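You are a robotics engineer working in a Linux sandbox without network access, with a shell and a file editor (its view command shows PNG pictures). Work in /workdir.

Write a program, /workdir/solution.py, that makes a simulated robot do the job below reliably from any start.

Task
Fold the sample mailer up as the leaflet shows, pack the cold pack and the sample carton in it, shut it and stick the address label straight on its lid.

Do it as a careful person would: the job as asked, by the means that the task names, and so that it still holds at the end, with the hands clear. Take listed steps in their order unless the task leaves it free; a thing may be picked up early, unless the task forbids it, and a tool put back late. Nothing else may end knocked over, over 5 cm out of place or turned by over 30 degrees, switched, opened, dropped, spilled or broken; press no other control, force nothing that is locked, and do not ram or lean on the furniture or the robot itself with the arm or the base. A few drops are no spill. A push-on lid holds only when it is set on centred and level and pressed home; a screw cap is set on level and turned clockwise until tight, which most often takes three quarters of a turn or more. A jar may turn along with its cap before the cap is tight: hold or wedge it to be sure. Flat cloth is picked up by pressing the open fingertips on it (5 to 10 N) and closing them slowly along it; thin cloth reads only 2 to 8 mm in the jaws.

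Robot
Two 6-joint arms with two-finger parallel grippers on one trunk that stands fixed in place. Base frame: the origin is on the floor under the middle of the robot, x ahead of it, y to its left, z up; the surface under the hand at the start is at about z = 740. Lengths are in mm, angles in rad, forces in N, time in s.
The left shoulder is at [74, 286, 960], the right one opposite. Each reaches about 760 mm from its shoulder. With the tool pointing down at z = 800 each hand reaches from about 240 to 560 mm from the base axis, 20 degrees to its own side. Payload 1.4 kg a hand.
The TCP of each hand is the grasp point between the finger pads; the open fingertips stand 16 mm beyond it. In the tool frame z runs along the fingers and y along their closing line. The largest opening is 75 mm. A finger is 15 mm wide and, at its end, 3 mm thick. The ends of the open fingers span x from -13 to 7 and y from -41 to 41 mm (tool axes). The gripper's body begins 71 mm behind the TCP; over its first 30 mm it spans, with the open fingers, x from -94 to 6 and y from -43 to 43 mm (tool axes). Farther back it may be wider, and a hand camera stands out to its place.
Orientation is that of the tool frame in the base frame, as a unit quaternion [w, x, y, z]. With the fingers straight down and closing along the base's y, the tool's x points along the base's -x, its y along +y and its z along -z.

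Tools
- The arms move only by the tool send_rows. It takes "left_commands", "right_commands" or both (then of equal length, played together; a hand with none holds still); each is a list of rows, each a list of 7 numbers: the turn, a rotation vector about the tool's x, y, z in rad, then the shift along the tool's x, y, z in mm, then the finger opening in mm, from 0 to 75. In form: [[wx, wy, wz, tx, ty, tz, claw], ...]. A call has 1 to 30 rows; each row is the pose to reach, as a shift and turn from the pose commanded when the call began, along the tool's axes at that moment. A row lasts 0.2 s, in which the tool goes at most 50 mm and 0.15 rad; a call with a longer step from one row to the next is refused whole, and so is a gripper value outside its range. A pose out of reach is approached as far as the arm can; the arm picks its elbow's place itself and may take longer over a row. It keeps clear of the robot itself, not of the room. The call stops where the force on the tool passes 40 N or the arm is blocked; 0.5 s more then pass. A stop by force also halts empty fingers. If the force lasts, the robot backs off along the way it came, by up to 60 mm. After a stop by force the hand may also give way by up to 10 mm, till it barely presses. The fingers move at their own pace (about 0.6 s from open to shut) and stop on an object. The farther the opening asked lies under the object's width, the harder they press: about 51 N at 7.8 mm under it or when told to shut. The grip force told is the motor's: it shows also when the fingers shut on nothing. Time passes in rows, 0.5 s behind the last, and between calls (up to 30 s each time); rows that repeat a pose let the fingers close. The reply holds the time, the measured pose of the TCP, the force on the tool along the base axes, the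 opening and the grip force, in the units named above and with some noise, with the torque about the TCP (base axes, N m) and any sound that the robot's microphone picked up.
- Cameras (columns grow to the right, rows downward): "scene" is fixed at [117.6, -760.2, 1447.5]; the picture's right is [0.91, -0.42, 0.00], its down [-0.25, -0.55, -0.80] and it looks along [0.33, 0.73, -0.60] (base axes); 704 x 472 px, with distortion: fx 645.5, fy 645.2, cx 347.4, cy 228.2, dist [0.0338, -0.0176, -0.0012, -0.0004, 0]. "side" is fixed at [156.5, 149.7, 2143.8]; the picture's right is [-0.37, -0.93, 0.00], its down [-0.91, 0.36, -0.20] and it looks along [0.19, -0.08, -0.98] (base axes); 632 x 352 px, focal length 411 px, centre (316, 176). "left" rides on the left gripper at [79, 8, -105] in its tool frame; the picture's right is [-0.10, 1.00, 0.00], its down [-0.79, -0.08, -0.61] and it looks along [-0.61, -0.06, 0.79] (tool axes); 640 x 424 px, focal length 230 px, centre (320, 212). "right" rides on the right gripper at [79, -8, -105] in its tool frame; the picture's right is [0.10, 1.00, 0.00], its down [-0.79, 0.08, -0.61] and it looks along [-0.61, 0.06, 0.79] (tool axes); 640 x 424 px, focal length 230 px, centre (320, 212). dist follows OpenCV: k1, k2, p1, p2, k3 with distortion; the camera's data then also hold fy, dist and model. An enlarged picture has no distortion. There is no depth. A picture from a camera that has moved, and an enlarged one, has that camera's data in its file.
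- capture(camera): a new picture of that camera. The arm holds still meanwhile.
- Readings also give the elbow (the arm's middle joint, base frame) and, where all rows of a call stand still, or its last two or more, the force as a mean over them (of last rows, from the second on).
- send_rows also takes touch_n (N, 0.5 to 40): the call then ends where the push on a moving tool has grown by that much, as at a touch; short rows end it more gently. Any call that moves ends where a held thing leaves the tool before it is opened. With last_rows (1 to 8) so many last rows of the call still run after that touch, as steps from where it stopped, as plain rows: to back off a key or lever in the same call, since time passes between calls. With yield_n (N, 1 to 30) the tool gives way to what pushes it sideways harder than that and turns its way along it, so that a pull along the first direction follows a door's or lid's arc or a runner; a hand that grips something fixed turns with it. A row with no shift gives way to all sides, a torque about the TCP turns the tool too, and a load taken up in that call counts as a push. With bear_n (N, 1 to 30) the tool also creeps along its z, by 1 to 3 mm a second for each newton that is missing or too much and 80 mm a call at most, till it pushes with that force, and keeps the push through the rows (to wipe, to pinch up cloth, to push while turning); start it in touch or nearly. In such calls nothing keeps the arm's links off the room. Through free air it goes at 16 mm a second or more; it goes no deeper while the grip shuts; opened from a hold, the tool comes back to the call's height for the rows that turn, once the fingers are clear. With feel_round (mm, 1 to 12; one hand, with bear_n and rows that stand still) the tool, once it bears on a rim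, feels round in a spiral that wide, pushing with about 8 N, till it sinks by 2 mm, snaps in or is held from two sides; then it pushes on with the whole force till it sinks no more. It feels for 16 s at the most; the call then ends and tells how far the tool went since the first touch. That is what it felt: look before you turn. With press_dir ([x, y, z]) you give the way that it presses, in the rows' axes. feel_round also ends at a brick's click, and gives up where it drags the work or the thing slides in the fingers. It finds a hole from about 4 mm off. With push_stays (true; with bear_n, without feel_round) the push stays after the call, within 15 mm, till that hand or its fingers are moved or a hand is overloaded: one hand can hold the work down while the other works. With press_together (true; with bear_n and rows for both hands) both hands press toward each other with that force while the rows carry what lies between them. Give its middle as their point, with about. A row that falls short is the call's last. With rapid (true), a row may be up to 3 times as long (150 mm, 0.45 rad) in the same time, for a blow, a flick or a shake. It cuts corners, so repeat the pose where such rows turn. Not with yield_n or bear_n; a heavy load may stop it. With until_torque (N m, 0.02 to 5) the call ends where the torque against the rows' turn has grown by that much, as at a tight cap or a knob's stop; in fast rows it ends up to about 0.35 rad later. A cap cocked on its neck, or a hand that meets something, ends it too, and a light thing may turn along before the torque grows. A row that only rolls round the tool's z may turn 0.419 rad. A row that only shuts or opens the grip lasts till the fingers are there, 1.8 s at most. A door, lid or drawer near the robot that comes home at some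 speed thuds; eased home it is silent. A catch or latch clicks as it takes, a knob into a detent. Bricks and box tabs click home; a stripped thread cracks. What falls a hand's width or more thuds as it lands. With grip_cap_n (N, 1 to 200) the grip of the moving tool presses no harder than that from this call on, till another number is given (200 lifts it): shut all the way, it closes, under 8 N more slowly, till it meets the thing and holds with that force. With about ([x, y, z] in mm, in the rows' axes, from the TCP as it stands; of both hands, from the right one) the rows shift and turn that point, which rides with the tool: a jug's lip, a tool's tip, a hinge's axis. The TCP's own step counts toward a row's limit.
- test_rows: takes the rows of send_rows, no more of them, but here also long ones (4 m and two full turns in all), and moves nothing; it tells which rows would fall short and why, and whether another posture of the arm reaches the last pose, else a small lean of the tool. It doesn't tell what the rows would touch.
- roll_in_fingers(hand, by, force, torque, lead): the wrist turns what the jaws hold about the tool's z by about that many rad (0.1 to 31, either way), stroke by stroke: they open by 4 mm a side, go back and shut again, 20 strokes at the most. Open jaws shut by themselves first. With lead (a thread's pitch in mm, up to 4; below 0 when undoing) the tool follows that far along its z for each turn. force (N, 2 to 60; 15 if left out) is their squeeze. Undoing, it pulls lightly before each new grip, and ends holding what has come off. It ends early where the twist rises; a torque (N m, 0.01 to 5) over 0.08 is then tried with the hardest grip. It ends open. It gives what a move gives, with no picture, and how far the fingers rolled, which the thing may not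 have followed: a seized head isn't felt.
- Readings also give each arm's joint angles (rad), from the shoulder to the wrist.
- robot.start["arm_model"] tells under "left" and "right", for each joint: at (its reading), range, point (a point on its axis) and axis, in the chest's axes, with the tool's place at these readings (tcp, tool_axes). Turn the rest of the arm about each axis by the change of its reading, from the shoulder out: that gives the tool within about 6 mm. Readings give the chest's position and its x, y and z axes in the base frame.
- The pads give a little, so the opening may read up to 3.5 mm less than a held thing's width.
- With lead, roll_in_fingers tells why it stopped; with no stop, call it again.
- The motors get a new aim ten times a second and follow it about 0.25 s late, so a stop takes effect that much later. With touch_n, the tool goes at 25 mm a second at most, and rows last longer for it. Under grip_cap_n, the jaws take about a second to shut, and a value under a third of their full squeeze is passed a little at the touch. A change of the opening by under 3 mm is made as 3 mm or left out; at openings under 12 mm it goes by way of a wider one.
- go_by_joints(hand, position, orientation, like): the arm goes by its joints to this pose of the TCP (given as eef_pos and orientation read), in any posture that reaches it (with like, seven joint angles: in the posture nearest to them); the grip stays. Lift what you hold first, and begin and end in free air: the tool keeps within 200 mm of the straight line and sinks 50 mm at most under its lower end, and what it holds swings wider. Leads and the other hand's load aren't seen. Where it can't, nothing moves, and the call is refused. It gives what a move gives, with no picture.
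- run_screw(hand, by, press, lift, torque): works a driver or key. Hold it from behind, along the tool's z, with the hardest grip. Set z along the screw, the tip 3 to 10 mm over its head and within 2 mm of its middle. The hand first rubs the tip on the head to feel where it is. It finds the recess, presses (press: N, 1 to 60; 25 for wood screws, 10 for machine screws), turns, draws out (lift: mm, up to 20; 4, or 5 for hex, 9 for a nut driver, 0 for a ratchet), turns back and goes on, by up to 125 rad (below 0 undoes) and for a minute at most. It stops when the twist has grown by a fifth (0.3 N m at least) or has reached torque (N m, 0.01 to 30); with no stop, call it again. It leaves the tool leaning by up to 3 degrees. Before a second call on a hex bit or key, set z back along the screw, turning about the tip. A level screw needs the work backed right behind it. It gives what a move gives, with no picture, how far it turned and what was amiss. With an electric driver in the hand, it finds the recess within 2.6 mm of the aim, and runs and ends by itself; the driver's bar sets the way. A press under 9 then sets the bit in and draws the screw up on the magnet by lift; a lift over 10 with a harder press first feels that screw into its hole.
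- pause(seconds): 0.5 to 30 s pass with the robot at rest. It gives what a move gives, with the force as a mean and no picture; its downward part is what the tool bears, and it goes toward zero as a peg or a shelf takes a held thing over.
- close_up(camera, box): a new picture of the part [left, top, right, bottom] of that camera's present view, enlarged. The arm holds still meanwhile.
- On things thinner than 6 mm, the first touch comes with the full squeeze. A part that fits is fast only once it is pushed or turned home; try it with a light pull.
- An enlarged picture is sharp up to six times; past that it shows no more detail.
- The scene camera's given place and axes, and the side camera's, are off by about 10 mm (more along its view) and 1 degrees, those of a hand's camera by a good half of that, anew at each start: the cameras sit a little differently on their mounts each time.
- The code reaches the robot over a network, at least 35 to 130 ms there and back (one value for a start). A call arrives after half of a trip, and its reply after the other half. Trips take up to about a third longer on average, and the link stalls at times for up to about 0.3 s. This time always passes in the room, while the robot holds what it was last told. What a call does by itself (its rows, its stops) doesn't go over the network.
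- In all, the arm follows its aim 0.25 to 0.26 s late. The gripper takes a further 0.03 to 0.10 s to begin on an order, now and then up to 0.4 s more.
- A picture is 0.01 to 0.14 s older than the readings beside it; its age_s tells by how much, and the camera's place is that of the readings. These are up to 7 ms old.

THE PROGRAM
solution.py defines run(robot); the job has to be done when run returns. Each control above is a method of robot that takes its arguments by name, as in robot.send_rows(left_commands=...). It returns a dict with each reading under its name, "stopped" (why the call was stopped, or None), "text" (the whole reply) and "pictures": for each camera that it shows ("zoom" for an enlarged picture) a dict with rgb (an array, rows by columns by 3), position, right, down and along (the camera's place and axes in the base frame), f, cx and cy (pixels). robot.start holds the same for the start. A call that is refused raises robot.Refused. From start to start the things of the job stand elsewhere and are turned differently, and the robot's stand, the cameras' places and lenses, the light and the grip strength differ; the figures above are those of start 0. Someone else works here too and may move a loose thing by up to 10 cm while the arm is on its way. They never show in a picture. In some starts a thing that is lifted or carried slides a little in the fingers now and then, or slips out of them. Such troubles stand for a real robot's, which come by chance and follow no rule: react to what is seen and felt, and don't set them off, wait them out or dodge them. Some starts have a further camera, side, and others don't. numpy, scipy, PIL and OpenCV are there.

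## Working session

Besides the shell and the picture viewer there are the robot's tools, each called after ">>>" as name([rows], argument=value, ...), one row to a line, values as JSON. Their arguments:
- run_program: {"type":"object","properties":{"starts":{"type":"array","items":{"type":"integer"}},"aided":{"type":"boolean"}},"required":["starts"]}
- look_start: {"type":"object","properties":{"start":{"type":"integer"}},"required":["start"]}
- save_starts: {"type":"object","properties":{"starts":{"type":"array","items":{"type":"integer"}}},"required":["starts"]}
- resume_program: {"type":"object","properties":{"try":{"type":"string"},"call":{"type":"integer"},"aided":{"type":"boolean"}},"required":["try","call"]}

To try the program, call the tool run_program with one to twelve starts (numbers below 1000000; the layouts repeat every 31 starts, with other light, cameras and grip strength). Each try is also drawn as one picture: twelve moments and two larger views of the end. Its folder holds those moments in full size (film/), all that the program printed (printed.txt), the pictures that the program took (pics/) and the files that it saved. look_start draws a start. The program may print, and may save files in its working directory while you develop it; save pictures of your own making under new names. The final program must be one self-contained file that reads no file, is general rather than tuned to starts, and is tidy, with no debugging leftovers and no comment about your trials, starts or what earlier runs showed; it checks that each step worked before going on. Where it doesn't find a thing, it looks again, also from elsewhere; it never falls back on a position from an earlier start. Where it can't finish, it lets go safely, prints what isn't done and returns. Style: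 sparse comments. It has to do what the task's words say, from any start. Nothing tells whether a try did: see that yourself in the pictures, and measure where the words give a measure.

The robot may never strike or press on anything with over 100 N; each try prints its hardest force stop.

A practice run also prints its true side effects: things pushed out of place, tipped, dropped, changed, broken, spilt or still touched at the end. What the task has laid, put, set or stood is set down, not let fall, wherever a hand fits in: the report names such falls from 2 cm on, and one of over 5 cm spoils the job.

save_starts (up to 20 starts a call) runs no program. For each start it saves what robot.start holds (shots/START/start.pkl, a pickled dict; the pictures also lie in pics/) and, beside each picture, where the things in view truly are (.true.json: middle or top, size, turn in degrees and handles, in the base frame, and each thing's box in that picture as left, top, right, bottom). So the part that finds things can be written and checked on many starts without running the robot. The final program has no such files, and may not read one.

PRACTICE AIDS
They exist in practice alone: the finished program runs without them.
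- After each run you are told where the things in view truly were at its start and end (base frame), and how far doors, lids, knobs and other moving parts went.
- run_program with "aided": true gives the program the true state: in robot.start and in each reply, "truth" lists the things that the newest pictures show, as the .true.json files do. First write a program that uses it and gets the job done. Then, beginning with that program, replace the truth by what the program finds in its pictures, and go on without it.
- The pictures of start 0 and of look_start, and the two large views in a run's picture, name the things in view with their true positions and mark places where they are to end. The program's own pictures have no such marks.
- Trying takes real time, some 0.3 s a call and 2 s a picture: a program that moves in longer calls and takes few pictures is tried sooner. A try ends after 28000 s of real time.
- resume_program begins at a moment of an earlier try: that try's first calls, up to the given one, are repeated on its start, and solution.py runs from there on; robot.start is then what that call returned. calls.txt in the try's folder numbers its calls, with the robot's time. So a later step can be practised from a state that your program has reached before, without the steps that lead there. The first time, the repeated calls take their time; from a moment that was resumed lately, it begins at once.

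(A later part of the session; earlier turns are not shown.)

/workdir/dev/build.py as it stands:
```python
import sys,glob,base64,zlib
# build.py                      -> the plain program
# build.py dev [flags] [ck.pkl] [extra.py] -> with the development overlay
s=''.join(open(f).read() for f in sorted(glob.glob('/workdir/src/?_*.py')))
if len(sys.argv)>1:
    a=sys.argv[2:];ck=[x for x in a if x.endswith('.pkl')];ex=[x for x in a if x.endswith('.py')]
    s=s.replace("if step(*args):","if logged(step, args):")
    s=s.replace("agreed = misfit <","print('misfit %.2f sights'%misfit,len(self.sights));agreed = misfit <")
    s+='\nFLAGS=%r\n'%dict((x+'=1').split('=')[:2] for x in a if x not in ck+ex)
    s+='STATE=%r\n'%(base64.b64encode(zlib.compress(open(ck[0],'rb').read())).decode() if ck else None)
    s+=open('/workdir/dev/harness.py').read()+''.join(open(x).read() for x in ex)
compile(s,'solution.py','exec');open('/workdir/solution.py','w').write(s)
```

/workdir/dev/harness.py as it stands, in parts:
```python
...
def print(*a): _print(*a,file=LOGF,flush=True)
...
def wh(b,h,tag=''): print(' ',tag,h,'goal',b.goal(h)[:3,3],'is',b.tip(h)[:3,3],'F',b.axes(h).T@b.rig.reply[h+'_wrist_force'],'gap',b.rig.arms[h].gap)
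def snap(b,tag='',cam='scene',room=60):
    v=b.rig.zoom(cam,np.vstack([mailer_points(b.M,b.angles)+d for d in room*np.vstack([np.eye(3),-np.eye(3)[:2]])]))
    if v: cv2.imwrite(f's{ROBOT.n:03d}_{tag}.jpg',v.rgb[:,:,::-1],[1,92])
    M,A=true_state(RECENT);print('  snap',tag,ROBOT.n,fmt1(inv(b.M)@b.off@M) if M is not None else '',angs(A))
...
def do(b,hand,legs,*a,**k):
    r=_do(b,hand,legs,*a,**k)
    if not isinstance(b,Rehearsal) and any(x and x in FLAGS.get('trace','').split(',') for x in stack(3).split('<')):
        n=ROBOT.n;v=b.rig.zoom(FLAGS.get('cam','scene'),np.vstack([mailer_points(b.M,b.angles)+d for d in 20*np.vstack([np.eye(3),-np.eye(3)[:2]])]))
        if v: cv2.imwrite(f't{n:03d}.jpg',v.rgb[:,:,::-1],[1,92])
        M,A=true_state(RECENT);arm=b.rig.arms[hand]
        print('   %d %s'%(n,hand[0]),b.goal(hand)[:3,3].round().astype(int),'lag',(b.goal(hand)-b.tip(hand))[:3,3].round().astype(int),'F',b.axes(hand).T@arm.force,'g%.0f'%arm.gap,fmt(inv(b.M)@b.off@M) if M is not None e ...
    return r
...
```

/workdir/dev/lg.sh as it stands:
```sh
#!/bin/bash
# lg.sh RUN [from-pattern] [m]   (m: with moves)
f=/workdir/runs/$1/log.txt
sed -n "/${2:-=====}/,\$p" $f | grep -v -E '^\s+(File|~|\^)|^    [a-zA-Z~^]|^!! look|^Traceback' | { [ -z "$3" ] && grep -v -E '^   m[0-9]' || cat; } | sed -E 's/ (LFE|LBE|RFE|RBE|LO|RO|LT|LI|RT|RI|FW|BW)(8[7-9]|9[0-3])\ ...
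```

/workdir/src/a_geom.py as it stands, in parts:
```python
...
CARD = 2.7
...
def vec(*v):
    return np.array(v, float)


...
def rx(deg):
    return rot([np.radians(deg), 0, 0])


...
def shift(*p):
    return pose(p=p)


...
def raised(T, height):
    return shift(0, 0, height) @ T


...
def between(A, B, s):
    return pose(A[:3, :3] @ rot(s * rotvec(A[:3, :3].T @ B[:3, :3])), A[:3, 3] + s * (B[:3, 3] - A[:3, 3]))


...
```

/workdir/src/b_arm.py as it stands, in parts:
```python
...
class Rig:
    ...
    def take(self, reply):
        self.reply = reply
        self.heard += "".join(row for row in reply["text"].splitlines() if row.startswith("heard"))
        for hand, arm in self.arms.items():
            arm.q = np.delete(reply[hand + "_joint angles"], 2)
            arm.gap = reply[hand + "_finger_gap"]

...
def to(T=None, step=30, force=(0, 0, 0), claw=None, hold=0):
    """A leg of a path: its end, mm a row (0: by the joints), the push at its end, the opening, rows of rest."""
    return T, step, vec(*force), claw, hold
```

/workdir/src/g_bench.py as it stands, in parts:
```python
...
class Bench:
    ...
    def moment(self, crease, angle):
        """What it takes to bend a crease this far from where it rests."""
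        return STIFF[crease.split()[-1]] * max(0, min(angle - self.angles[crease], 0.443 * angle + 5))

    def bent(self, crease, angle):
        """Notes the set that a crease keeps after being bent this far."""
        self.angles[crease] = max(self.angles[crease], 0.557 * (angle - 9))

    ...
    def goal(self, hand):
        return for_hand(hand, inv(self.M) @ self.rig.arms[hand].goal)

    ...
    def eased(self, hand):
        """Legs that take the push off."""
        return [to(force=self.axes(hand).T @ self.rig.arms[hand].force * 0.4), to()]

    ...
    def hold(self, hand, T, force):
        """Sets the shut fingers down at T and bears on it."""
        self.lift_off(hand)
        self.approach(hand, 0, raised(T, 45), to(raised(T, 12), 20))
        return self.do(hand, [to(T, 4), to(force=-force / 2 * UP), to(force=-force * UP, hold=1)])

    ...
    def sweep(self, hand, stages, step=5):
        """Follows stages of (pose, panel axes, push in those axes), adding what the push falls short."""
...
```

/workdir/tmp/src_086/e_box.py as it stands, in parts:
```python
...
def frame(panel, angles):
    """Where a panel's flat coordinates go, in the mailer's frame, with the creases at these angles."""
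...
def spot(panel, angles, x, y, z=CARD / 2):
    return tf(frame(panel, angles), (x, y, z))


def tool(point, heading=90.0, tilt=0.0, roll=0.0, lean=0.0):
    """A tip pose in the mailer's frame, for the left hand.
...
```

View /workdir/tmp/m.png

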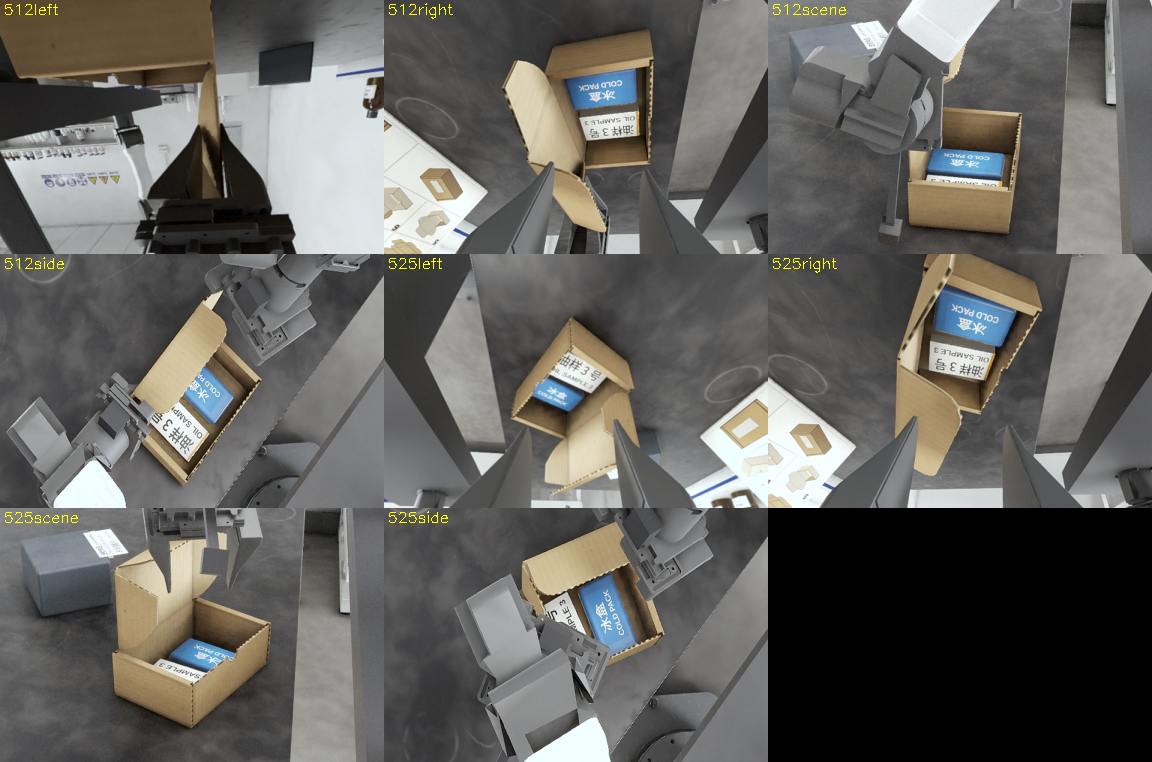

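```bash
cd /workdir; grep -E 'CK|sites' runs/088_start0/log.txt; dev/lg.sh 088_start0 "CK 6" m | sed -E 's/ dq.*//' | cut -c1-200 | head -70
```

```text
CK 1 call 48 pics 23 80s
sites (405 -60 -90.0) (405 -60 -90.0) (405 -60 -90.0) (405 80 -90.0) (405 40 -90.0) (405 40 -90.0) (345 60 -90.0)
CK 2 call 48 pics 23 144s
CK 3 call 133 pics 45 271s
CK 4 call 231 pics 73 541s
CK 5 call 366 pics 120 1059s
CK 6 call 441 pics 144 1312s
CK 6 call 441 pics 144
===== 6 packing
 m442 find r [-531 -115 200] lag [2 -1 1] F [0 0 0] g60
 m443 find l [-187 -90 119] lag [-1 -3 0] F [0 0 0] g60
 sight 444 find cold pack (275 238 -82.8) true (278 238 -83.2) z749 tilt 0
 m445 pick l [-174 -70 43] lag [-1 -1 1] F [0 0 0] g75
 sight 448 pick cold pack (277 241 -82.8) true (278 238 -83.2) z749 tilt 0
 m449 pick l [-178 -67 3] lag [1 -1 0] F [0 0 0] g75
 m453 pick l [-178 -67 3] lag [-1 -2 0] F [0 0 0] g54
 m454 pick l [-178 -67 15] lag [0 -4 0] F [0 0 0] g54
!! stop in pack<pack_goods stopped in row 8 (left hand): the held thing left the tool; the commanded pose is now the measured one
 m457 pack l [32 1 94] lag [-2 -1 -1] F [0 0 0] g0
 m459 lookout l [-101 -7 215] lag [-1 0 0] F [0 0 0] g60
 look 462 lying_inside le sc si share 0.81 moved (-0.1 0.2 -0.2) err (0.1 0.4 0.0) |
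 m463 lying_inside l [9 -25 135] lag [-2 0 3] F [0 0 0] g75
 sight 464 lying_inside cold pack none true (328 258 -72.2) z749 tilt 0
 m465 find l [-185 -92 119] lag [0 -2 -2] F [0 0 0] g59
 sight 466 find cold pack (324 257 -72.2) true (328 258 -72.2) z749 tilt 0
 m467 find l [-202 -43 119] lag [1 1 -2] F [0 0 0] g59
 sight 468 find cold pack (325 258 -72.4) true (328 258 -72.2) z749 tilt 0
 m469 pick l [-194 -20 43] lag [1 0 0] F [0 0 0] g75
 sight 473 pick cold pack (325 262 -72.4) true (328 258 -72.2) z749 tilt 0
 m474 pick l [-198 -21 3] lag [-1 0 -1] F [0 0 0] g75
 m478 pick l [-198 -21 3] lag [-1 -6 -3] F [0 0 0] g54
 m479 pick l [-198 -21 15] lag [1 -1 -1] F [0 0 0] g54
 [480] pack ["left hand out of reach, approached as far as the arm can: row 11 (row 11: the arm would meet the robot's body; short by 11.0 mm and 0.07 rad)"] 
 m480 pack l [-167 -84 150] lag [0 0 0] F [0 0 0] g54
 [482] lookout ['heard: thud'] thud
 m482 lookout l [-101 -7 215] lag [-1 0 0] F [0 0 0] g60
 look 485 lying_inside le sc si share 0.81 moved (0.1 0.2 -0.0) err (0.2 0.6 0.0) |
 m486 lying_inside l [9 -25 135] lag [-1 -1 5] F [0 0 0] g75
 sight 487 lying_inside cold pack none true (265 227 -12.2) z749 tilt 0
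 m488 find l [-202 -43 119] lag [1 -3 -2] F [0 0 0] g60
 sight 489 find cold pack (263 228 -12.7) true (265 227 -12.2) z749 tilt 0
 m490 find l [-176 -104 119] lag [-2 -5 -2] F [0 0 0] g60
 sight 491 find cold pack (262 226 -12.6) true (265 227 -12.2) z749 tilt 0
> slide 491 cold pack
 m492 slide l [-165 -84 63] lag [2 0 0] F [0 0 0] g41
 m493 slide l [-165 -84 28] lag [0 6 0] F [0 0 0] g23
 m495 slide l [-379 -27 58] lag [8 -2 -1] F [0 0 0] g0
 m496 find l [-371 -47 119] lag [1 -5 -4] F [0 0 0] g60
 sight 497 find cold pack none true (274 257 -11.2) z749 tilt 0
 m498 find l [-332 -118 119] lag [1 -2 0] F [0 0 0] g60
 sight 499 find cold pack (268 261 -11.9) true (274 257 -11.2) z749 tilt 0
 m500 find l [-206 -99 119] lag [-2 2 0] F [0 0 0] g60
 sight 501 find cold pack (271 257 -11.9) true (274 257 -11.2) z749 tilt 0
 cold pack by [58.1 213.5] now (271 257 -11.9)
 m502 find l [-202 -97 119] lag [0 -3 0] F [0 0 0] g60
 sight 503 find cold pack (271 256 -11.7) true (274 257 -11.2) z749 tilt 0
> slide 503 cold pack
 m504 slide l [-195 -76 63] lag [-2 0 2] F [0 0 0] g20
 m505 slide l [-195 -76 28] lag [2 4 -1] F [0 0 0] g0
 m507 slide l [-379 -7 58] lag [8 0 0] F [0 0 0] g0
 m508 find l [-371 -28 119] lag [0 -3 -4] F [0 0 0] g60
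 sight 509 find cold pack none true (274 258 -11.2) z749 tilt 0
 m510 find l [-335 -99 119] lag [1 -1 -1] F [0 0 0] g60
 sight 511 find cold pack (268 262 -11.3) true (274 258 -11.2) z749 tilt 0
 m512 find l [-207 -99 119] lag [-2 3 -1] F [0 0 0] g60
 sight 513 find cold pack (271 258 -11.6) true (274 258 -11.2) z749 tilt 0
 cold pack by [69.1 183.6] now (271 258 -11.6)
 m514 find l [-203 -97 119] lag [-1 -2 -2] F [0 0 0] g60
 sight 515 find cold pack (272 258 -11.7) true (274 258 -11.2) z749 tilt 0
> slide 515 cold pack
 m516 slide l [-197 -75 63] lag [-2 2 2] F [0 0 0] g41
 m517 slide l [-197 -75 28] lag [2 3 0] F [0 0 0] g23
 m519 slide l [-379 -7 58] lag [8 0 1] F [0 0 0] g0
 m520 find l [-371 -28 119] lag [1 -3 -3] F [0 0 0] g60
 sight 521 find cold pack none true (274 258 -11.2) z749 tilt 0
 m522 find l [-335 -99 119] lag [2 -2 1] F [0 0 0] g60
 sight 523 find cold pack (269 262 -11.6) true (274 258 -11.2) z749 tilt 0
```

```bash
cd /workdir; grep -E 'CK|sites' runs/088_start1/log.txt; dev/lg.sh 088_start1 "CK 2" | sed -E 's/ dq.*//' | cut -c1-200 | tail -40
```

```text
CK 1 call 47 pics 23 68s
sites (405 -60 -90.0) (405 -60 -90.0) (405 -60 -90.0) (405 40 -90.0) (405 40 -90.0) (405 40 -90.0) (405 80 -80.0)
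CK 2 call 47 pics 23 125s
CK 3 call 173 pics 41 280s
CK 2 call 47 pics 23
===== 2 laying the blank out
> place_blank 47
> slide 47 sample carton
 sight 52 find sample carton (484 400 -4.8) true (483 397 -5.6) z749 tilt 0
 sample carton by [28.4 68.6] now (484 400 -4.8)
> locate_blank_left 52
> push_blank 54
> locate_blank_left 68
 (485 44 -148.9) true [473.0, 49.0, 742.0]
> push_blank 70
> locate_blank_right 86
 (493 45 -144.9) true [480.0, 55.0, 742.0]
> push_blank 88
> locate_blank_left 103
 (406 -72 -101.6) true [396.0, -67.0, 742.0]
> push_blank 105
> locate_blank_right 120
 (410 -70 -99.9) true [399.0, -64.0, 742.0]
> push_blank 122
> locate_blank_right 136
 (412 -65 -98.0) true [401.0, -59.0, 742.0]
> push_blank 138
> locate_blank_right 152
 (407 -45 -95.4) true [395.0, -39.0, 742.0]
 sight 156 find cold pack (589 334 47.2) true (588 329 -133.6) z749 tilt 0
 sight 158 find sample carton (485 399 -5.2) true (483 397 -5.6) z749 tilt 0
misfit 1.74 sights 24
calibrated True (404 -44 -95.5) vs true (4.4 9.5 -0.4)
CK 3 call 173 pics 41
===== 3 raising the front and back walls
 look 181 raise_walls share 0.72 moved (-0.6 -0.6 -0.1) err (-0.6 -0.7 -0.1) |
> take_ear 181
 look 194 take_ear share 0.74 moved (0.3 0.0 0.0) err (-0.3 -0.7 -0.1) | LBE20 | off LBE-8
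<run_path>.Trouble: the left hand does not reach [510. 99. 784.]

ENDED in 3 raising the front and back walls: Trouble('the left hand does not reach [510. 99. 784.]')
```

```bash
cd /workdir; grep -h -E "(cold pack|sample carton) by" runs/08[0-9]_*/log.txt | head -40; grep -h "robot's body" runs/0[6-8][0-9]_*/log.txt | cut -c1-190 | head -20; cat dev/ld.py; cat dev/beam.py | head -40; grep -n "def park" -A12 src/*.py
```

```text
   cold pack by [  2.8 152.8] now (375 206 -85.7)
   sample carton by [106.9 183.3] now (613 298 -162.6)
   cold pack by [-95.1 134. ] now (285 323 -73.8)
   cold pack by [-63.  121.5] now (599 359 -48.7)
   sample carton by [ 59.5 123.9] now (344 463 -150.9)
   sample carton by [134.4  96.2] now (623 316 -13.1)
   sample carton by [26.2 36. ] now (398 436 -18.4)
   cold pack by [207.6 116. ] now (542 357 -18.9)
   cold pack by [  2.6 152.3] now (278 224 -83.4)
   sample carton by [ 46.9 223.2] now (554 342 -161.6)
   cold pack by [  1.9 116.2] now (277 236 -83.2)
   cold pack by [  2.6 103.5] now (277 316 -78.1)
   cold pack by [-84.2 142.7] now (578 379 -46.6)
   sample carton by [ 9.6 33.2] now (522 393 -177.0)
   sample carton by [ 59.4 123.7] now (343 463 -149.0)
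   sample carton by [134.7  96.4] now (623 317 -13.3)
   sample carton by [25.7 35.8] now (401 436 -18.8)
   cold pack by [207.4 115.8] now (544 358 -19.8)
   cold pack by [  2.5 153.1] now (277 213 -84.8)
   sample carton by [ 47.5 223.9] now (556 339 -161.6)
   cold pack by [  2.6 127.3] now (276 235 -83.7)
   cold pack by [  3.5 105.4] now (276 309 -77.0)
   sample carton by [28.4 68.6] now (484 399 -4.9)
   sample carton by [ 7.7 73.1] now (324 492 -149.6)
   cold pack by [-82.5 141.5] now (580 380 -46.4)
   sample carton by [-9.4 54.2] now (506 414 -174.8)
   sample carton by [26.6  7.9] now (477 398 -180.0)
   cold pack by [-75.4 137.9] now (543 516 -75.0)
   cold pack by [-23.5   3.6] now (523 519 -73.4)
   sample carton by [ 58.8 124.1] now (344 461 -148.7)
   sample carton by [136.6  95.3] now (621 318 -12.6)
   sample carton by [26.1 35.6] now (398 433 -18.9)
   cold pack by [207.4 115.8] now (541 357 -19.0)
   cold pack by [ 2.2 92.5] now (277 195 -85.9)
   sample carton by [ 67.  202.9] now (550 361 -2.2)
   cold pack by [ 2.5 84.7] now (277 229 -83.3)
   cold pack by [ 3.3 51.2] now (277 233 -82.4)
   cold pack by [ 4.1 47.4] now (276 239 -82.4)
   cold pack by [ 58.1 213.5] now (271 257 -11.9)
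   cold pack by [ 69.1 183.6] now (271 258 -11.6)
  [184] lever_back ["right hand out of reach, approached as far as the arm can: row 5 (row 5: the arm would meet the robot's body; short by 18.0 mm and 0.07 rad)"] 
  [185] lever_back ["right hand out of reach, approached as far as the arm can: row 1 (row 1: the arm would meet the robot's body; short by 30.0 mm and 0.122 rad)"] 
  [189] lever_back ["right hand out of reach, approached as far as the arm can: row 5 (row 5: the arm would meet the robot's body; short by 13.0 mm and 0.052 rad)"] 
  [190] lever_back ["right hand out of reach, approached as far as the arm can: row 1 (row 1: the arm would meet the robot's body; short by 29.0 mm and 0.122 rad)"] 
  [194] lever_back ["right hand out of reach, approached as far as the arm can: row 5 (row 5: the arm would meet the robot's body; short by 10.0 mm and 0.035 rad)"] 
  [359] take_front ["left hand out of reach, approached as far as the arm can: row 10 (row 10: the arm would meet the robot's body; short by 14.0 mm and 0.035 rad)"] 
  [361] take_front ["left hand out of reach, approached as far as the arm can: row 1 (row 1: the arm would meet the robot's body; short by 3.0 mm and 0.017 rad)"] 
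  [480] pack ["left hand out of reach, approached as far as the arm can: row 11 (row 11: the arm would meet the robot's body; short by 11.0 mm and 0.07 rad)"] 
  [549] hold_lid ["right hand out of reach, approached as far as the arm can: row 15 (row 15: the arm would meet the robot's body; short by 10.0 mm and 0.0 rad)"] 
  [551] hold_lid ["right hand out of reach, approached as far as the arm can: row 1 (row 1: the arm would meet the robot's body; short by 8.0 mm and 0.052 rad)"] 
  [250] crease_back ["left hand out of reach, approached as far as the arm can: row 1 (row 1: the arm would meet the robot's body; short by 11.0 mm and 0.035 rad)"] 
  [251] crease_back ["left hand out of reach, approached as far as the arm can: row 1 (row 1: the arm would meet the robot's body; short by 37.0 mm and 0.122 rad)"] 
  [252] crease_back ["left hand out of reach, approached as far as the arm can: row 1 (row 1: the arm would meet the robot's body; short by 33.0 mm and 0.122 rad)"] 
  [253] crease_back ["left hand out of reach, approached as far as the arm can: row 1 (row 1: the arm would meet the robot's body; short by 37.0 mm and 0.14 rad)"] 
  [254] release_back ["left hand out of reach, approached as far as the arm can: row 1 (row 1: the arm would meet the robot's body; short by 31.0 mm and 0.105 rad)"] 
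  [283] crease_back ["left hand out of reach, approached as far as the arm can: row 1 (row 1: the arm would meet the robot's body; short by 12.0 mm and 0.052 rad)"] 
  [284] crease_back ["left hand out of reach, approached as far as the arm can: row 1 (row 1: the arm would meet the robot's body; short by 35.0 mm and 0.122 rad)"] 
  [285] crease_back ["left hand out of reach, approached as far as the arm can: row 1 (row 1: the arm would meet the robot's body; short by 32.0 mm and 0.122 rad)"] 
  [286] crease_back ["left hand out of reach, approached as far as the arm can: row 1 (row 1: the arm would meet the robot's body; short by 33.0 mm and 0.122 rad)"] 
  [287] release_back ["left hand out of reach, approached as far as the arm can: row 1 (row 1: the arm would meet the robot's body; short by 37.0 mm and 0.122 rad)"] 
import sys,pickle,glob,time;sys.path.insert(0,'/workdir/dev')
from opt import *
def load(p):
    class U(pickle.Unpickler):
        def persistent_load(s,p): return None if p=='robot' else globals()[p[4:]]
    return U(open(p,'rb')).load()[2]
def residuals(b):
    sv=b.survey
    for view,place,CM,w,ends in sv.sights:
        arm=b.rig.arms.get(view.name)
        cam=arm.base@forward(view.name,view.q+arm.offsets+FLEX*gravity(view.name,view.q)-LASH*view.sense)@arm.mount if arm else b.rig.mounts[view.name]@view.told
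        E=inv(cam@CM)@flat(*sv.places[place]);r=np.r_[rotvec(E[:3,:3]),E[:3,3]]
        print(view.name,place,np.degrees(r[:3]),r[3:],'w %.1f'%np.linalg.norm(w@r),None if ends is None else (view.pixels(tf(inv(arm.mount),finger_ends(view.gap)))-ends).ravel())
    print((sv.unknowns/sv.spread))
if __name__=='__main__': residuals(load(sys.argv[1]))
import sys;sys.path.insert(0,'dev')
from lay import *
tiles=[]
for s in (16,26,10):
    st=pickle.load(open(f'shots/{s}/start.pkl','rb'))
    for k in('scene','side'):
        v=View(st['pictures'][k],k);im=cv2.resize((255*(v.rgb/255.)**.55).astype(np.uint8)[:,:,::-1].copy(),None,fx=1.1,fy=1.1)
        for z in(833,893):
            r=rectangle(-40,130,-400,400);P=np.concatenate([np.linspace(a,b,20) for a,b in zip(r,np.roll(r,-1,0))])
            P=np.c_[P,np.full(len(P),z)];ok=tf(inv(v.pose),P)[:,2]>50
            for u in v.project(P[ok]): cv2.circle(im,tuple(np.round(u*1.1).astype(int).clip(-9999,9999).tolist()),1,(0,0,255) if z>850 else (0,255,0),-1)
        t=np.zeros((520,780,3),np.uint8);t[:im.shape[0],:im.shape[1]]=im[:520,:780];tiles.append(t)
cv2.imwrite('tmp/a.png',np.vstack([np.hstack(tiles[i:i+2]) for i in (0,2,4)]))
print(st.keys());print(st['text'][:1500])
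src/d_cal.py:10:def park(hand):
src/d_cal.py-11-    return aimed((230, 470 * SIDE[hand], 940), 35 * SIDE[hand])
src/d_cal.py-12-
src/d_cal.py-13-
src/d_cal.py-14-ARM_SPREAD = [0.012] * 3 + [0.025] * 3 + [0.008] * 3 + [4] * 3 + [0.005] * 3 + [4] * 3
src/d_cal.py-15-CAMERA_SPREAD = [0.015] * 3 + [15] * 3
src/d_cal.py-16-
src/d_cal.py-17-
src/d_cal.py-18-class Survey:
src/d_cal.py-19-    """Calibrates the arms and all cameras on the flat blank, wherever it has lain."""
src/d_cal.py-20-
src/d_cal.py-21-    def __init__(self, rig):
src/d_cal.py-22-        self.rig, self.places, self.sights = rig, [], []
```

```bash
cd /workdir; cat src/c_vis.py | sed -n 1,269p
```

```text
# ---------------------------------------------------------------- pictures

def grey_gains(rgb):
    """Factors for a camera's colours that make the table and the robot look grey."""
    pixels = cv2.resize(rgb.astype(np.float32), (80, 50), interpolation=cv2.INTER_AREA).reshape(-1, 3) + 1
    warmth = np.log(pixels[:, 0] / pixels[:, 2])
    grey = np.percentile(warmth, 25)
    for _ in range(5):
        near = abs(warmth - grey) < 0.12
        grey = np.median(warmth[near])
    return np.median(pixels[near, 1:2] / pixels[near], 0)


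class View:
    """A picture with its camera, which stands where the calibration puts it."""

    def __init__(self, picture, name, rig):
        self.name, self.size = name, picture["rgb"].shape[1::-1]
        self.rgb = np.clip(picture["rgb"] * rig.gains[name] + 0.5, 0, 255).astype(np.uint8)
        self.focal = vec(picture["f"], picture.get("fy", picture["f"]))
        self.centre = vec(picture["cx"], picture["cy"]) - 0.5
        self.dist = picture.get("dist")
        U, _, V = np.linalg.svd(np.stack([picture[k] for k in ("right", "down", "along")], 1))
        self.told = pose(U @ V, picture["position"])
        self.robot = [BEAM] + rig.arms["left"].solids() + rig.arms["right"].solids()
        if name in HANDS:
            arm = rig.arms[name]
            self.q = inverse(name, self.told @ inv(camera_mount(name)))
            self.q = arm.q if self.q is None else self.q
            self.sense, self.gap = arm.sense.copy(), arm.gap
            self.pose = arm.true(self.q) @ arm.mount
        else:
            self.pose = rig.mounts[name] @ self.told

    def pixels(self, X):
        """Pixels of points given in the camera's frame."""
        p = X[..., :2] / np.maximum(X[..., 2:], 1e-3)
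        if self.dist is not None:
            k1, k2, p1, p2, k3 = self.dist
            x, y = p[..., 0], p[..., 1]
            r = np.minimum(x * x + y * y, 1.5)
            g = 1 + r * (k1 + r * (k2 + r * k3))
            p = np.stack([x * g + 2 * p1 * x * y + p2 * (r + 2 * x * x), y * g + p1 * (r + 2 * y * y) + 2 * p2 * x * y], -1)
        return p * self.focal + self.centre

    def project(self, X):
        return self.pixels(tf(inv(self.pose), X))

    def inside(self, uv, border=0):
        w, h = self.size
        return (uv[..., 0] > border) & (uv[..., 0] < w - 1 - border) & (uv[..., 1] > border) & (uv[..., 1] < h - 1 - border)

    def open(self):
        """1 where the robot does not stand in the picture."""
        mask = np.ones(self.rgb.shape[:2], np.float32)
        lattice = np.stack(np.meshgrid(*[np.linspace(-1, 1, 6)] * 3), -1).reshape(-1, 3)
        for F, half in self.robot:
            X = tf(inv(F @ self.pose), lattice * half)
            if (X[:, 2] > 8).any() and (abs(tf(F, self.pose[:3, 3])) > half + 8).any():
                corners = np.clip(self.pixels(X[X[:, 2] > 8]), -3e4, 3e4).astype(np.int32)
                cv2.fillConvexPoly(mask, cv2.convexHull(corners), 0)
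        return mask

    def mask(self, colour, level=0.52):
        r, g, b = np.moveaxis(cv2.GaussianBlur(self.rgb.astype(np.float32), (0, 0), 0.8), -1, 0)
        card = (r - b > 0.19 * r) & (r > 30) & (g > b) & (r > g)
        if colour == "white":
            least = np.minimum(r, b)
            return ((least > level * max(170, np.percentile(least, 99.7))) & ~card).astype(np.float32)
        return (card if colour == "card" else (b - r > 0.45 * b) & (b > 50)).astype(np.float32)


def sample(image, uv):
    points = np.clip(uv, -1e4, 1e4).reshape(-1, 2).astype(np.float32)
    grid = np.resize(points, (len(points) // 256 + 1, 256, 2))
    values = cv2.remap(image, grid, None, cv2.INTER_LINEAR)
    return values.reshape(-1, *image.shape[2:])[:len(points)].reshape(uv.shape[:-1] + image.shape[2:])


def rectangle(x0, x1, y0, y1):
    return np.array([(x0, y0), (x0, y1), (x1, y1), (x1, y0)], float)


# The mailer's frame: origin under the middle of its floor, x to the right, y toward the lid.
HALF = [(0, -110.4), (4.2, -111.2), (7.8, -113.5), (10.2, -117.1), (11, -121.3), (86.3, -121.3), (86.3, -119.4),
        (115.1, -117.4), (140.4, -103.5), (140.4, -65.8), (138, -62), (141, -60.3), (152.8, -60.3), (152.8, -56),
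        (220.1, -52.8), (220.1, -43), (222, -41), (222, -20), (220.1, -18.5), (220.1, 18.5), (222, 20), (222, 41),
        (220.1, 43), (220.1, 52.8), (152.8, 56), (152.8, 60.3), (141, 60.3), (138, 62), (140.4, 65.8),
        (140.4, 103.5), (115.1, 117.4), (86.3, 119.4), (86.3, 121.8), (82, 123.5), (86, 125.3), (94, 128.7),
        (104, 135.7), (114.2, 146.2), (123.8, 159.3), (131.8, 172.4), (131.8, 210.2), (78.4, 229.6), (78.3, 235.6),
        (73, 236.3), (73.1, 269), (71.5, 278.3), (66.8, 285.5), (59.3, 290.8), (51, 292.6)]
OUTLINE = np.array(HALF + [(-x, y) for x, y in HALF[:0:-1]])
SLOTS = [rectangle(x, x + 4.8, y, y + 24.7) for x in (79.7, -84.5) for y in (18.5, -43.2)]


def edge_points(polygons, step=4.0, shortest=6.0):
    """Points along the polygons' sides, each with its side's direction."""
    points, directions = [], []
    for polygon in polygons:
        for a, b in zip(polygon, np.roll(polygon, -1, 0)):
            length = np.linalg.norm(b - a)
            if length >= shortest:
                n = max(1, int((length - 3) / step))
                for s in (np.arange(n) + 0.5) / n:
                    points.append(a + (b - a) * (1.5 + s * (length - 3)) / length)
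                    directions.append((b - a) / length)
    return np.array(points), np.array(directions)


def table_grid(x0, x1, y0, y1, cell, z):
    x, y = np.meshgrid(np.arange(x0, x1, cell), np.arange(y0, y1, cell))
    return np.stack([x, y, np.full(x.shape, z)], -1)


def match(seen, grid, outline, yaws, near=None):
    """The score and the pose in which the outline covers most of what is seen on the grid, and its rim least."""
    cell = grid[0, 1, 0] - grid[0, 0, 0]
    half = int(np.linalg.norm(outline, axis=1).max() / cell) + 5
    seen = np.pad(seen.astype(np.float32), half)
    options = []
    for yaw in yaws:
        shape = np.zeros((2 * half + 1,) * 2, np.float32)
        cv2.fillPoly(shape, [np.round(outline @ rz(yaw)[:2, :2].T / cell + half).astype(np.int32)], 1)
        rim = cv2.dilate(shape, np.ones((9, 9), np.uint8)) - shape
        scores = cv2.matchTemplate(seen, shape / shape.sum() - rim / max(shape.sum(), rim.sum()), cv2.TM_CCORR)
        if near is not None:
            scores -= np.linalg.norm(grid[..., :2] - near[:2, 3], axis=-1) > 130
        _, score, _, (i, j) = cv2.minMaxLoc(scores)
        options.append((score, flat(*grid[j, i, :2], yaw)))
    return best(options)


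def search_blank(views, near=None):
    """The share of the flat blank that shows by the card's colour, and its rough pose."""
    grid = table_grid(0, 900, -500, 600, 5, TABLE + CARD)
    seen = np.max([sample(v.mask("card"), v.project(grid)) for v in views], 0)
    return match(seen, grid, OUTLINE, range(0, 360, 3) if near is None else yaw_of(near) + np.arange(-30, 31, 3), near)


def fit_blank(view, M, reaches=(30, 20, 12, 8, 5, 3, 3)):
    """Fits the flat blank's edges: its pose in the camera's frame, the fit's weight matrix, the edges matched."""
    P, D = edge_points([OUTLINE] + SLOTS)
    P, N, D = np.c_[P, np.full(len(P), CARD)], np.c_[D[:, 1], -D[:, 0], 0 * D[:, 0]], np.c_[D, 0 * D[:, 0]]
    rgb = view.rgb.astype(np.float32)
    red, tint = cv2.GaussianBlur(rgb[..., 0], (0, 0), 0.7), cv2.GaussianBlur(rgb[..., 0] - rgb[..., 2], (0, 0), 1)
    CM, rows = inv(view.pose) @ M, np.arange(len(P))
    for reach in reaches:
        u = view.pixels(tf(CM, P))
        n = (view.pixels(tf(CM, P + D)) - u) @ [[0, -1], [1, 0]]
        n *= (np.sign(np.sum(n * (view.pixels(tf(CM, P + N)) - u), 1)) / (np.linalg.norm(n, axis=1) + 1e-9))[:, None]
        s = np.arange(-reach - 3, reach + 3.01, 0.5)
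        a, c = (sample(image, u[:, None] + n[:, None] * s[:, None]) for image in (red, tint))
        drop = (a[:, 4:-8] - a[:, 8:-4]) * (c[:, :-12] > 0.15 * a[:, :-12])
        s = s[6:-6]
        k = np.argmax(drop * (1 - 0.3 * abs(s) / reach), 1)
        ok = view.inside(u, 4) & (drop[rows, k] > np.maximum(10, 0.2 * a[rows, k])) & (k > 0) & (k < len(s) - 1)
        if ok.sum() < 30:
            return CM, None, 0
        k = np.clip(k, 1, len(s) - 2)
        before, peak, after = drop[rows, k - 1], drop[rows, k], drop[rows, k + 1]
        found = u + n * (s[k] + 0.25 * np.clip((before - after) / np.minimum(before - 2 * peak + after, -1e-3), -2, 2))[:, None]
        for _ in range(5):
            def misses(v):
                return np.sum((view.pixels(tf(CM @ twist(v), P[ok])) - found[ok]) * n[ok], 1)
            r = misses(np.zeros(6))
            J = np.stack([(misses(e * 1e-4) - r) / 1e-4 for e in np.eye(6)], 1)
            w = 1 / (1 + (6 * r / reach) ** 2) ** 2
            A = J.T @ (J * w[:, None])
            CM = CM @ twist(-np.linalg.solve(A + np.diag([100] * 3 + [1e-3] * 3) * reach, J.T @ (w * r)))
    return CM, A, int(np.sum(abs(r) < 0.8))


def find_blank(view, near):
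    """The flat blank in a hand's picture: its pose in the camera's frame and that fit's weights, else None."""
    fits = [fit_blank(view, search_blank([view], near)[1]), fit_blank(view, near, (12, 8, 5, 3, 3))]
    CM, A, matched = max(fits, key=lambda fit: fit[2])
    return (CM, A) if matched >= 110 else None


def levelled(T):
    middle = tf(T, (0, 40, 0))
    return flat(*middle[:2], yaw_of(T)) @ shift(0, -40, 0)


def finger_ends(gap):
    return np.array([(5.5, s * (gap / 2 + 1.6), -0.8) for s in (-1, 1)])


def find_finger_ends(view, mount):
    """The pixels of the two open fingers' ends where they stand out against card, else None."""
    found, card = [], view.mask("card")
    for u, v in np.round(view.pixels(tf(inv(mount), finger_ends(view.gap)))).astype(int):
        window = np.s_[v - 24:v + 24, u - 22:u + 22]
        red = cv2.resize(view.rgb[window][..., 0], None, fx=6, fy=6, interpolation=cv2.INTER_CUBIC)
        bright = np.median(red[np.kron(card[window], np.ones((6, 6))) > 0]) if card[window].mean() > 0.55 else 0
        _, labels, stats, _ = cv2.connectedComponentsWithStats((red < (bright + np.percentile(red, 3)) / 2).astype(np.uint8))
        reaching = [k for k in range(1, len(stats)) if stats[k, 1] + stats[k, 3] == len(red) and stats[k, 3] > 40]
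        if len(reaching) != 1 or stats[reaching[0], 1] < 18:
            return None
        top = stats[reaching[0], 1]
        if not 6 < np.sum(labels[top + 9] == reaching[0]) < 32:
            return None
        column = np.nonzero(labels[top + 6] == reaching[0])[0].mean()
        found.append(((column + 0.5) / 6 - 0.5 + u - 22, top / 6 - 0.5 + v - 24))
    return np.array(found)



# Each loose thing: its colour, its length and width, and the height of its middle over the table.
THINGS = {"cold pack": ("blue", 100, 54, 9), "sample carton": ("white", 96, 52, 9.5), "address label": ("white", 90, 44, 76)}


def corners_of(name):
    _, length, width, height = THINGS[name]
    return np.array([(*p, z) for p in rectangle(-length / 2, length / 2, -width / 2, width / 2) for z in (-1, 1)]) * (1, 1, height % 76)


def bounds(points):
    """The smallest rectangle round points: its pose, with x along it, and its sides."""
    middle, sides, angle = cv2.minAreaRect(np.float32(points))
    return flat(*middle, wrap(angle + 90 * (sides[1] > sides[0]), 180), 0), np.sort(sides)[::-1]


def sighting(view, name, near=None):
    """The pose of the patch with the thing's colour and size: in the plane of near, else on its side of the table."""
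    colour, _, _, height = THINGS[name]
    plane = shift(0, 0, TABLE + height) if near is None else near
    region = (-90, 90, -70, 70) if near is not None else (150, 820, -620, -20) if height > 50 else (150, 820, -60, 760)
    grid, eye = table_grid(*region, 1, 0), tf(inv(plane), view.pose[:3, 3])
    pixels, disc = view.project(tf(plane, grid)), cv2.getStructuringElement(cv2.MORPH_ELLIPSE, (13, 13))
    for level in (0.52, 0.7):
        mask = (sample(view.mask(colour, level), pixels) > 0.5).astype(np.uint8)
        mask = cv2.morphologyEx(cv2.morphologyEx(mask, cv2.MORPH_CLOSE, disc), cv2.MORPH_OPEN, disc)
        for contour in cv2.findContours(mask, cv2.RETR_EXTERNAL, cv2.CHAIN_APPROX_SIMPLE)[0]:
            seen, sides = bounds(contour[:, 0] + grid[0, 0, :2])
            T = seen
            for _ in range(3):
                X = tf(T, corners_of(name))
                drawn = tf(inv(seen), eye + (X - eye) * eye[2] / (eye[2] - X[:, 2:]))[:, :2]
                top, whole = [np.array([P.min(0), P.max(0)]) for P in (drawn[1::2], drawn)]
                least, most = np.ptp(top, axis=0), np.ptp(whole, axis=0)
                lit = np.clip((sides - least) / (most - least + 0.1), 0, 1)
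                T = T @ shift(*-(top + lit * (whole - top)).mean(0), 0)
            slack = 4 + 1.5 * np.linalg.norm(T[:3, 3] - eye) / view.focal[0]
            if max(*(least * (0.95, 1) - sides), *(sides - most)) < slack and cv2.contourArea(cv2.convexHull(contour)) > 0.8 * sides.prod():
                return plane @ T
    return None


def find_straight_edge(views, images, region, length, turn):
    """How clearly, and where, the images rise along the base's x over a straight stretch of the table's plane."""
    grid = table_grid(*region, 4, TABLE)
    total, count = 0, 0
    for view, image in zip(views, images):
        near, far = view.project(grid - (7, 0, 0)), view.project(grid + (7, 0, 0))
        shown = view.open() * (1 - cv2.dilate(view.mask("card"), np.ones((3, 3))))
        weight = (sample(shown, near) * sample(shown, far) > 0.99) * (tf(inv(view.pose), grid)[..., 2] > 50)
        total, count = total + weight * np.clip(sample(image, far) - sample(image, near), -1, 1), count + weight
    return match(total / (count + 0.5), grid, rectangle(-4, 4, -length / 2, length / 2), np.arange(-turn, turn + 1, 1.5))


def find_leaflet(views):
    return find_straight_edge(views, [v.mask("white") for v in views], (570, 900, -500, 600), 400, 21)


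def find_table_edge(views):
    darkness = [-4 * np.log(cv2.GaussianBlur(v.rgb.mean(-1, dtype=np.float32), (0, 0), 1) + 5) for v in views]
    return find_straight_edge(views, darkness, (130, 350, -450, 550), 900, 6)
```

```bash
cd /workdir; grep -E 'CK|sites' runs/088_start5/log.txt; cat dev/e40.py | head -30; cat > dev/e41.py <<'EOF'

def front_push(b, angle, share=1.0, gap=30):
    r = np.interp(angle, (90, 120), (38, 50))
    T = tool(spot("front", {"front": angle}, -52, -59 - r, 0), np.interp(angle, (100, 172), (0, 10)), 36) @ shift(0, gap / 2, 0)
    drag = np.interp(angle, (90, 130, 160), (0.6, 0.4, 0))
    return raised(T, np.interp(angle, (110, 172), (0, 4))), rx(-angle), share * b.moment("front", angle) / r * vec(0, drag, 1)

def experiment(b):
    snap(b,'a')
    b.hold("right", tool((-184, 0, CARD), 45, 18, 45), 24)
    b.angles["front"] = 45
    b.do("left", b.eased("left")+[to(between(b.goal("left"), front_push(b, 88)[0], k/3), 6, claw=10*k) for k in (1,2,3)])
    snap(b,'open')
    for end,wait in ((140,0),(140,20),(175,0),(175,20)):
        b.sweep("left", [[front_push(b, k) for k in ks if k<end]+([front_push(b,end)] if ks[-1]>=end else []) for ks in ((95,105,115),(125,135,145),(155,165,175),(175,)) if ks[0]<=end])
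        wh(b,'left');snap(b,'end%d'%end)
        if wait: b.rig.take(b.rig.robot.pause(seconds=wait)); snap(b,'held')
        b.bent("front", end)
        b.do("left", [to(T, 8, R @ push) for T, R, push in (front_push(b, k, 0.5) for k in range(end-15, 60, -15))]+[to(hold=3)], braced=True)
        snap(b,'rest')
EOF
python dev/build.py dev keep quiet runs/088_start5/ck_4.pkl dev/e41.py; python - <<'EOF'
import sys;sys.path.insert(0,'/workdir/dev')
from ld import *
print(frame('front',{'front':90})[:3,:3], rx(-90), tool((0,0,0),0,36)[:3,1])
EOF
```

```text
CK 1 call 48 pics 23 80s
sites (435 20 -80.0) (435 20 -80.0) (390 0 -90.0) (390 200 -90.0) (420 120 -80.0) (420 120 -90.0) (345 80 -90.0)
CK 2 call 48 pics 23 144s
CK 3 call 131 pics 38 266s
CK 4 call 268 pics 82 648s
CK 5 call 380 pics 121 1088s
def lab(b,tag):
    if globals().get('DRY'): return
    t=truth_now(b.rig,['address label']).get('address label');print(tag,t and {k:t[k] for k in t if k not in('name','box','size','centre')},t and tf(inv(b.M)@b.off,t['centre']),'gap',b.rig.arms['right'].gap,'tip',tf(inv(b.M),b.rig.tip('right')[:3,3]),b.rig.reply.get('heard'))
def run(robot):
    robot,(rig,b,G)=restore(robot)
    H=shift(0,-13,0)@tool((0,0,0),118,90,-90)
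    P=lambda el,z=0,gap=0:b.M@shift(15,0,65.5+z)@about((0,22,0),rx(-el))@shift(0,0,gap/2)@H
    def see(t): lab(b,t)
    b.travel('right',P(31,30));rig.follow(free=True,right=[to(P(31,10),8,hold=1)]);rig.settle('right')
    rig.follow(right=[to(P(31,0),2),to(force=(0,0,-1),hold=1)])
    D=shift(-5,0,-11)@P(31,0,12)
    rig.follow(right=[to(P(31,0,12),3,claw=12,hold=3),to(D,2,(0,0,-1),hold=2)]);see('down')
    T=tool((13,13,68),-25,35,90)
    b.travel('left',b.M@raised(T,40),0);b.do(free=True,left=[to(raised(T,8),8)]);rig.settle('left')
    b.do(left=[to(T,2),to(force=(0,0,-3),hold=2)]);see('pin3');wh(b,'left')
    b.do(left=[to(force=(0,0,-7),hold=2)]);see('pin7');wh(b,'left')
    for x in (5,10,20,30):
        rig.follow(right=[to(shift(-x,0,0)@D,2,(0,0,0),hold=2)]);see('back%d'%x)
    rig.follow(right=[to(shift(-34,0,40)@D,6,hold=2)]);see('up');wh(b,'left')
    b.do(left=[to(),to(raised(T,50),8)]);see('off')
    checkpoint('stuck',robot,(rig,b))
    T=tool((0,0,65),0,0,90)
    b.do(left=[to(raised(T,10),8),to(T,3),to(force=(0,0,-2),hold=1),to(shift(0,-15,0)@T,3,(0,-2,-2),hold=2)]);see('drag');wh(b,'left')
    b.do(left=[to(),to(raised(T,50),8)]);see('off');relocate(b)
[[ 1.  0.  0.]
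 [ 0.  0.  1.]
 [ 0. -1.  0.]] [[ 1.  0.  0.]
 [ 0.  0.  1.]
 [ 0. -1.  0.]] [0. 1. 0.]
```

>>> resume_program(try="088_start5", call=268, aided=true)

```text
start 5: the program ran to its end; ended at 648 s after 34 calls; force stops 0; side effects: parcel right inner is still touched; picture: runs/089_start5/film.png
truly, at the start (base frame, mm): sample mailer middle [387.0, 43.0, 741.0], turned -11.0 degrees; cold pack middle [607.0, 479.0, 749.0], turned 46.0 degrees; sample mailer inside top [388.0, 47.0, 743.0], turned -11.0 degrees; sample carton middle [482.0, 431.0, 749.0], turned 103.0 degrees; address label middle [537.0, -177.0, 816.0], turned -89.0 degrees; sample mailer left front ear middle [262.0, -24.0, 741.0], turned to -0.0 degrees (shut 90.0, open 0.0); sample mailer front wall middle [371.0, -46.0, 741.0], turned to 0.0 degrees (shut 90.0, open 0.0); sample mailer left outer wall middle [270.0, 66.0, 741.0], turned to -0.0 degrees (shut 90.0, open 0.0); sample mailer left wall top middle [235.0, 72.0, 741.0], turned to -0.0 degrees (shut 90.0, open 0.0); sample mailer left inner wall middle [202.0, 79.0, 741.0], turned to -0.0 degrees (shut 90.0, open 0.0); sample mailer left back ear middle [295.0, 151.0, 741.0], turned to 0.0 degrees (shut 90.0, open 0.0); sample mailer right front ear middle [480.0, -65.0, 741.0], turned to -0.0 degrees (shut 90.0, open 0.0); sample mailer back wall middle [404.0, 132.0, 741.0], turned to -0.0 degrees (shut 90.0, open 0.0); sample mailer right outer wall middle [505.0, 21.0, 741.0], turned to -0.0 degrees (shut 90.0, open 0.0); sample mailer right wall top middle [540.0, 14.0, 741.0], turned to 0.0 degrees (shut 90.0, open 0.0); sample mailer right back ear middle [513.0, 110.0, 741.0], turned to 0.0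 degrees (shut 90.0, open 0.0)
truly, at the end (base frame, mm): sample mailer middle [422.0, -23.0, 742.0], turned -93.0 degrees; cold pack middle [607.0, 479.0, 749.0], turned 46.0 degrees; sample mailer inside top [426.0, -23.0, 743.0], turned -93.0 degrees; sample carton middle [482.0, 431.0, 749.0], turned 103.0 degrees; address label middle [537.0, -177.0, 816.0], turned -89.0 degrees; sample mailer right inner wall middle [411.0, -212.0, 741.0], turned to 0.3 degrees (shut 90.0, open 0.0); sample mailer right wall top middle [413.0, -177.0, 741.0], turned to -0.3 degrees (shut 90.0, open 0.0); sample mailer left front ear middle [356.0, 93.0, 769.0], turned to -0.0 degrees (shut 90.0, open 0.0); sample mailer front wall middle [350.0, -18.0, 770.0], turned to 64.0 degrees (shut 90.0, open 0.0); sample mailer right outer wall middle [415.0, -142.0, 742.0], turned to -0.0 degrees (shut 90.0, open 0.0); sample mailer right front ear middle [344.0, -129.0, 769.0], turned to 0.6 degrees (shut 90.0, open 0.0); sample mailer right back ear middle [486.0, -137.0, 770.0], turned to -14.2 degrees (shut 90.0, open 0.0); sample mailer left outer wall middle [429.0, 97.0, 742.0], turned to 0.0 degrees (shut 90.0, open 0.0); sample mailer left wall top middle [431.0, 132.0, 742.0], turned to 0.8 degrees (shut 90.0, open 0.0); sample mailer right lid wing middle [496.0, -128.0, 861.0], turned to -1.3 degrees (shut 90.0, open 0.0); sample mailer back wall middle [486.0, -26.0, 773.0], turned to 80.2 degrees (shut 90.0, open 0.0)
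truly, parts that move: sample mailer left front ear turns from 90 (shut) to 0 (open) degrees: -0 at the start, -0 to 0.4 on the way, -0 at the end; sample mailer front wall turns from 90 (shut) to 0 (open) degrees: 0 at the start, 0 to 111.3 on the way, 64 at the end; sample mailer left outer wall turns from 90 (shut) to 0 (open) degrees: -0 at the start, -7.6 to 0.5 on the way, 0 at the end; sample mailer left wall top turns from 90 (shut) to 0 (open) degrees: -0 at the start, -0 to 4 on the way, 0.8 at the end; sample mailer left inner wall turns from 90 (shut) to 0 (open) degrees: -0 at the start, -0 to 1.3 on the way, 0.9 at the end; sample mailer left back ear turns from 90 (shut) to 0 (open) degrees: 0 at the start, -32.1 to 32.6 on the way, -10.7 at the end; sample mailer right front ear turns from 90 (shut) to 0 (open) degrees: -0 at the start, -0 to 0.7 on the way, 0.6 at the end; sample mailer back wall turns from 90 (shut) to 0 (open) degrees: -0 at the start, -0.8 to 150.4 on the way, 80.2 at the end

done calls 302 pics 12 713s
```

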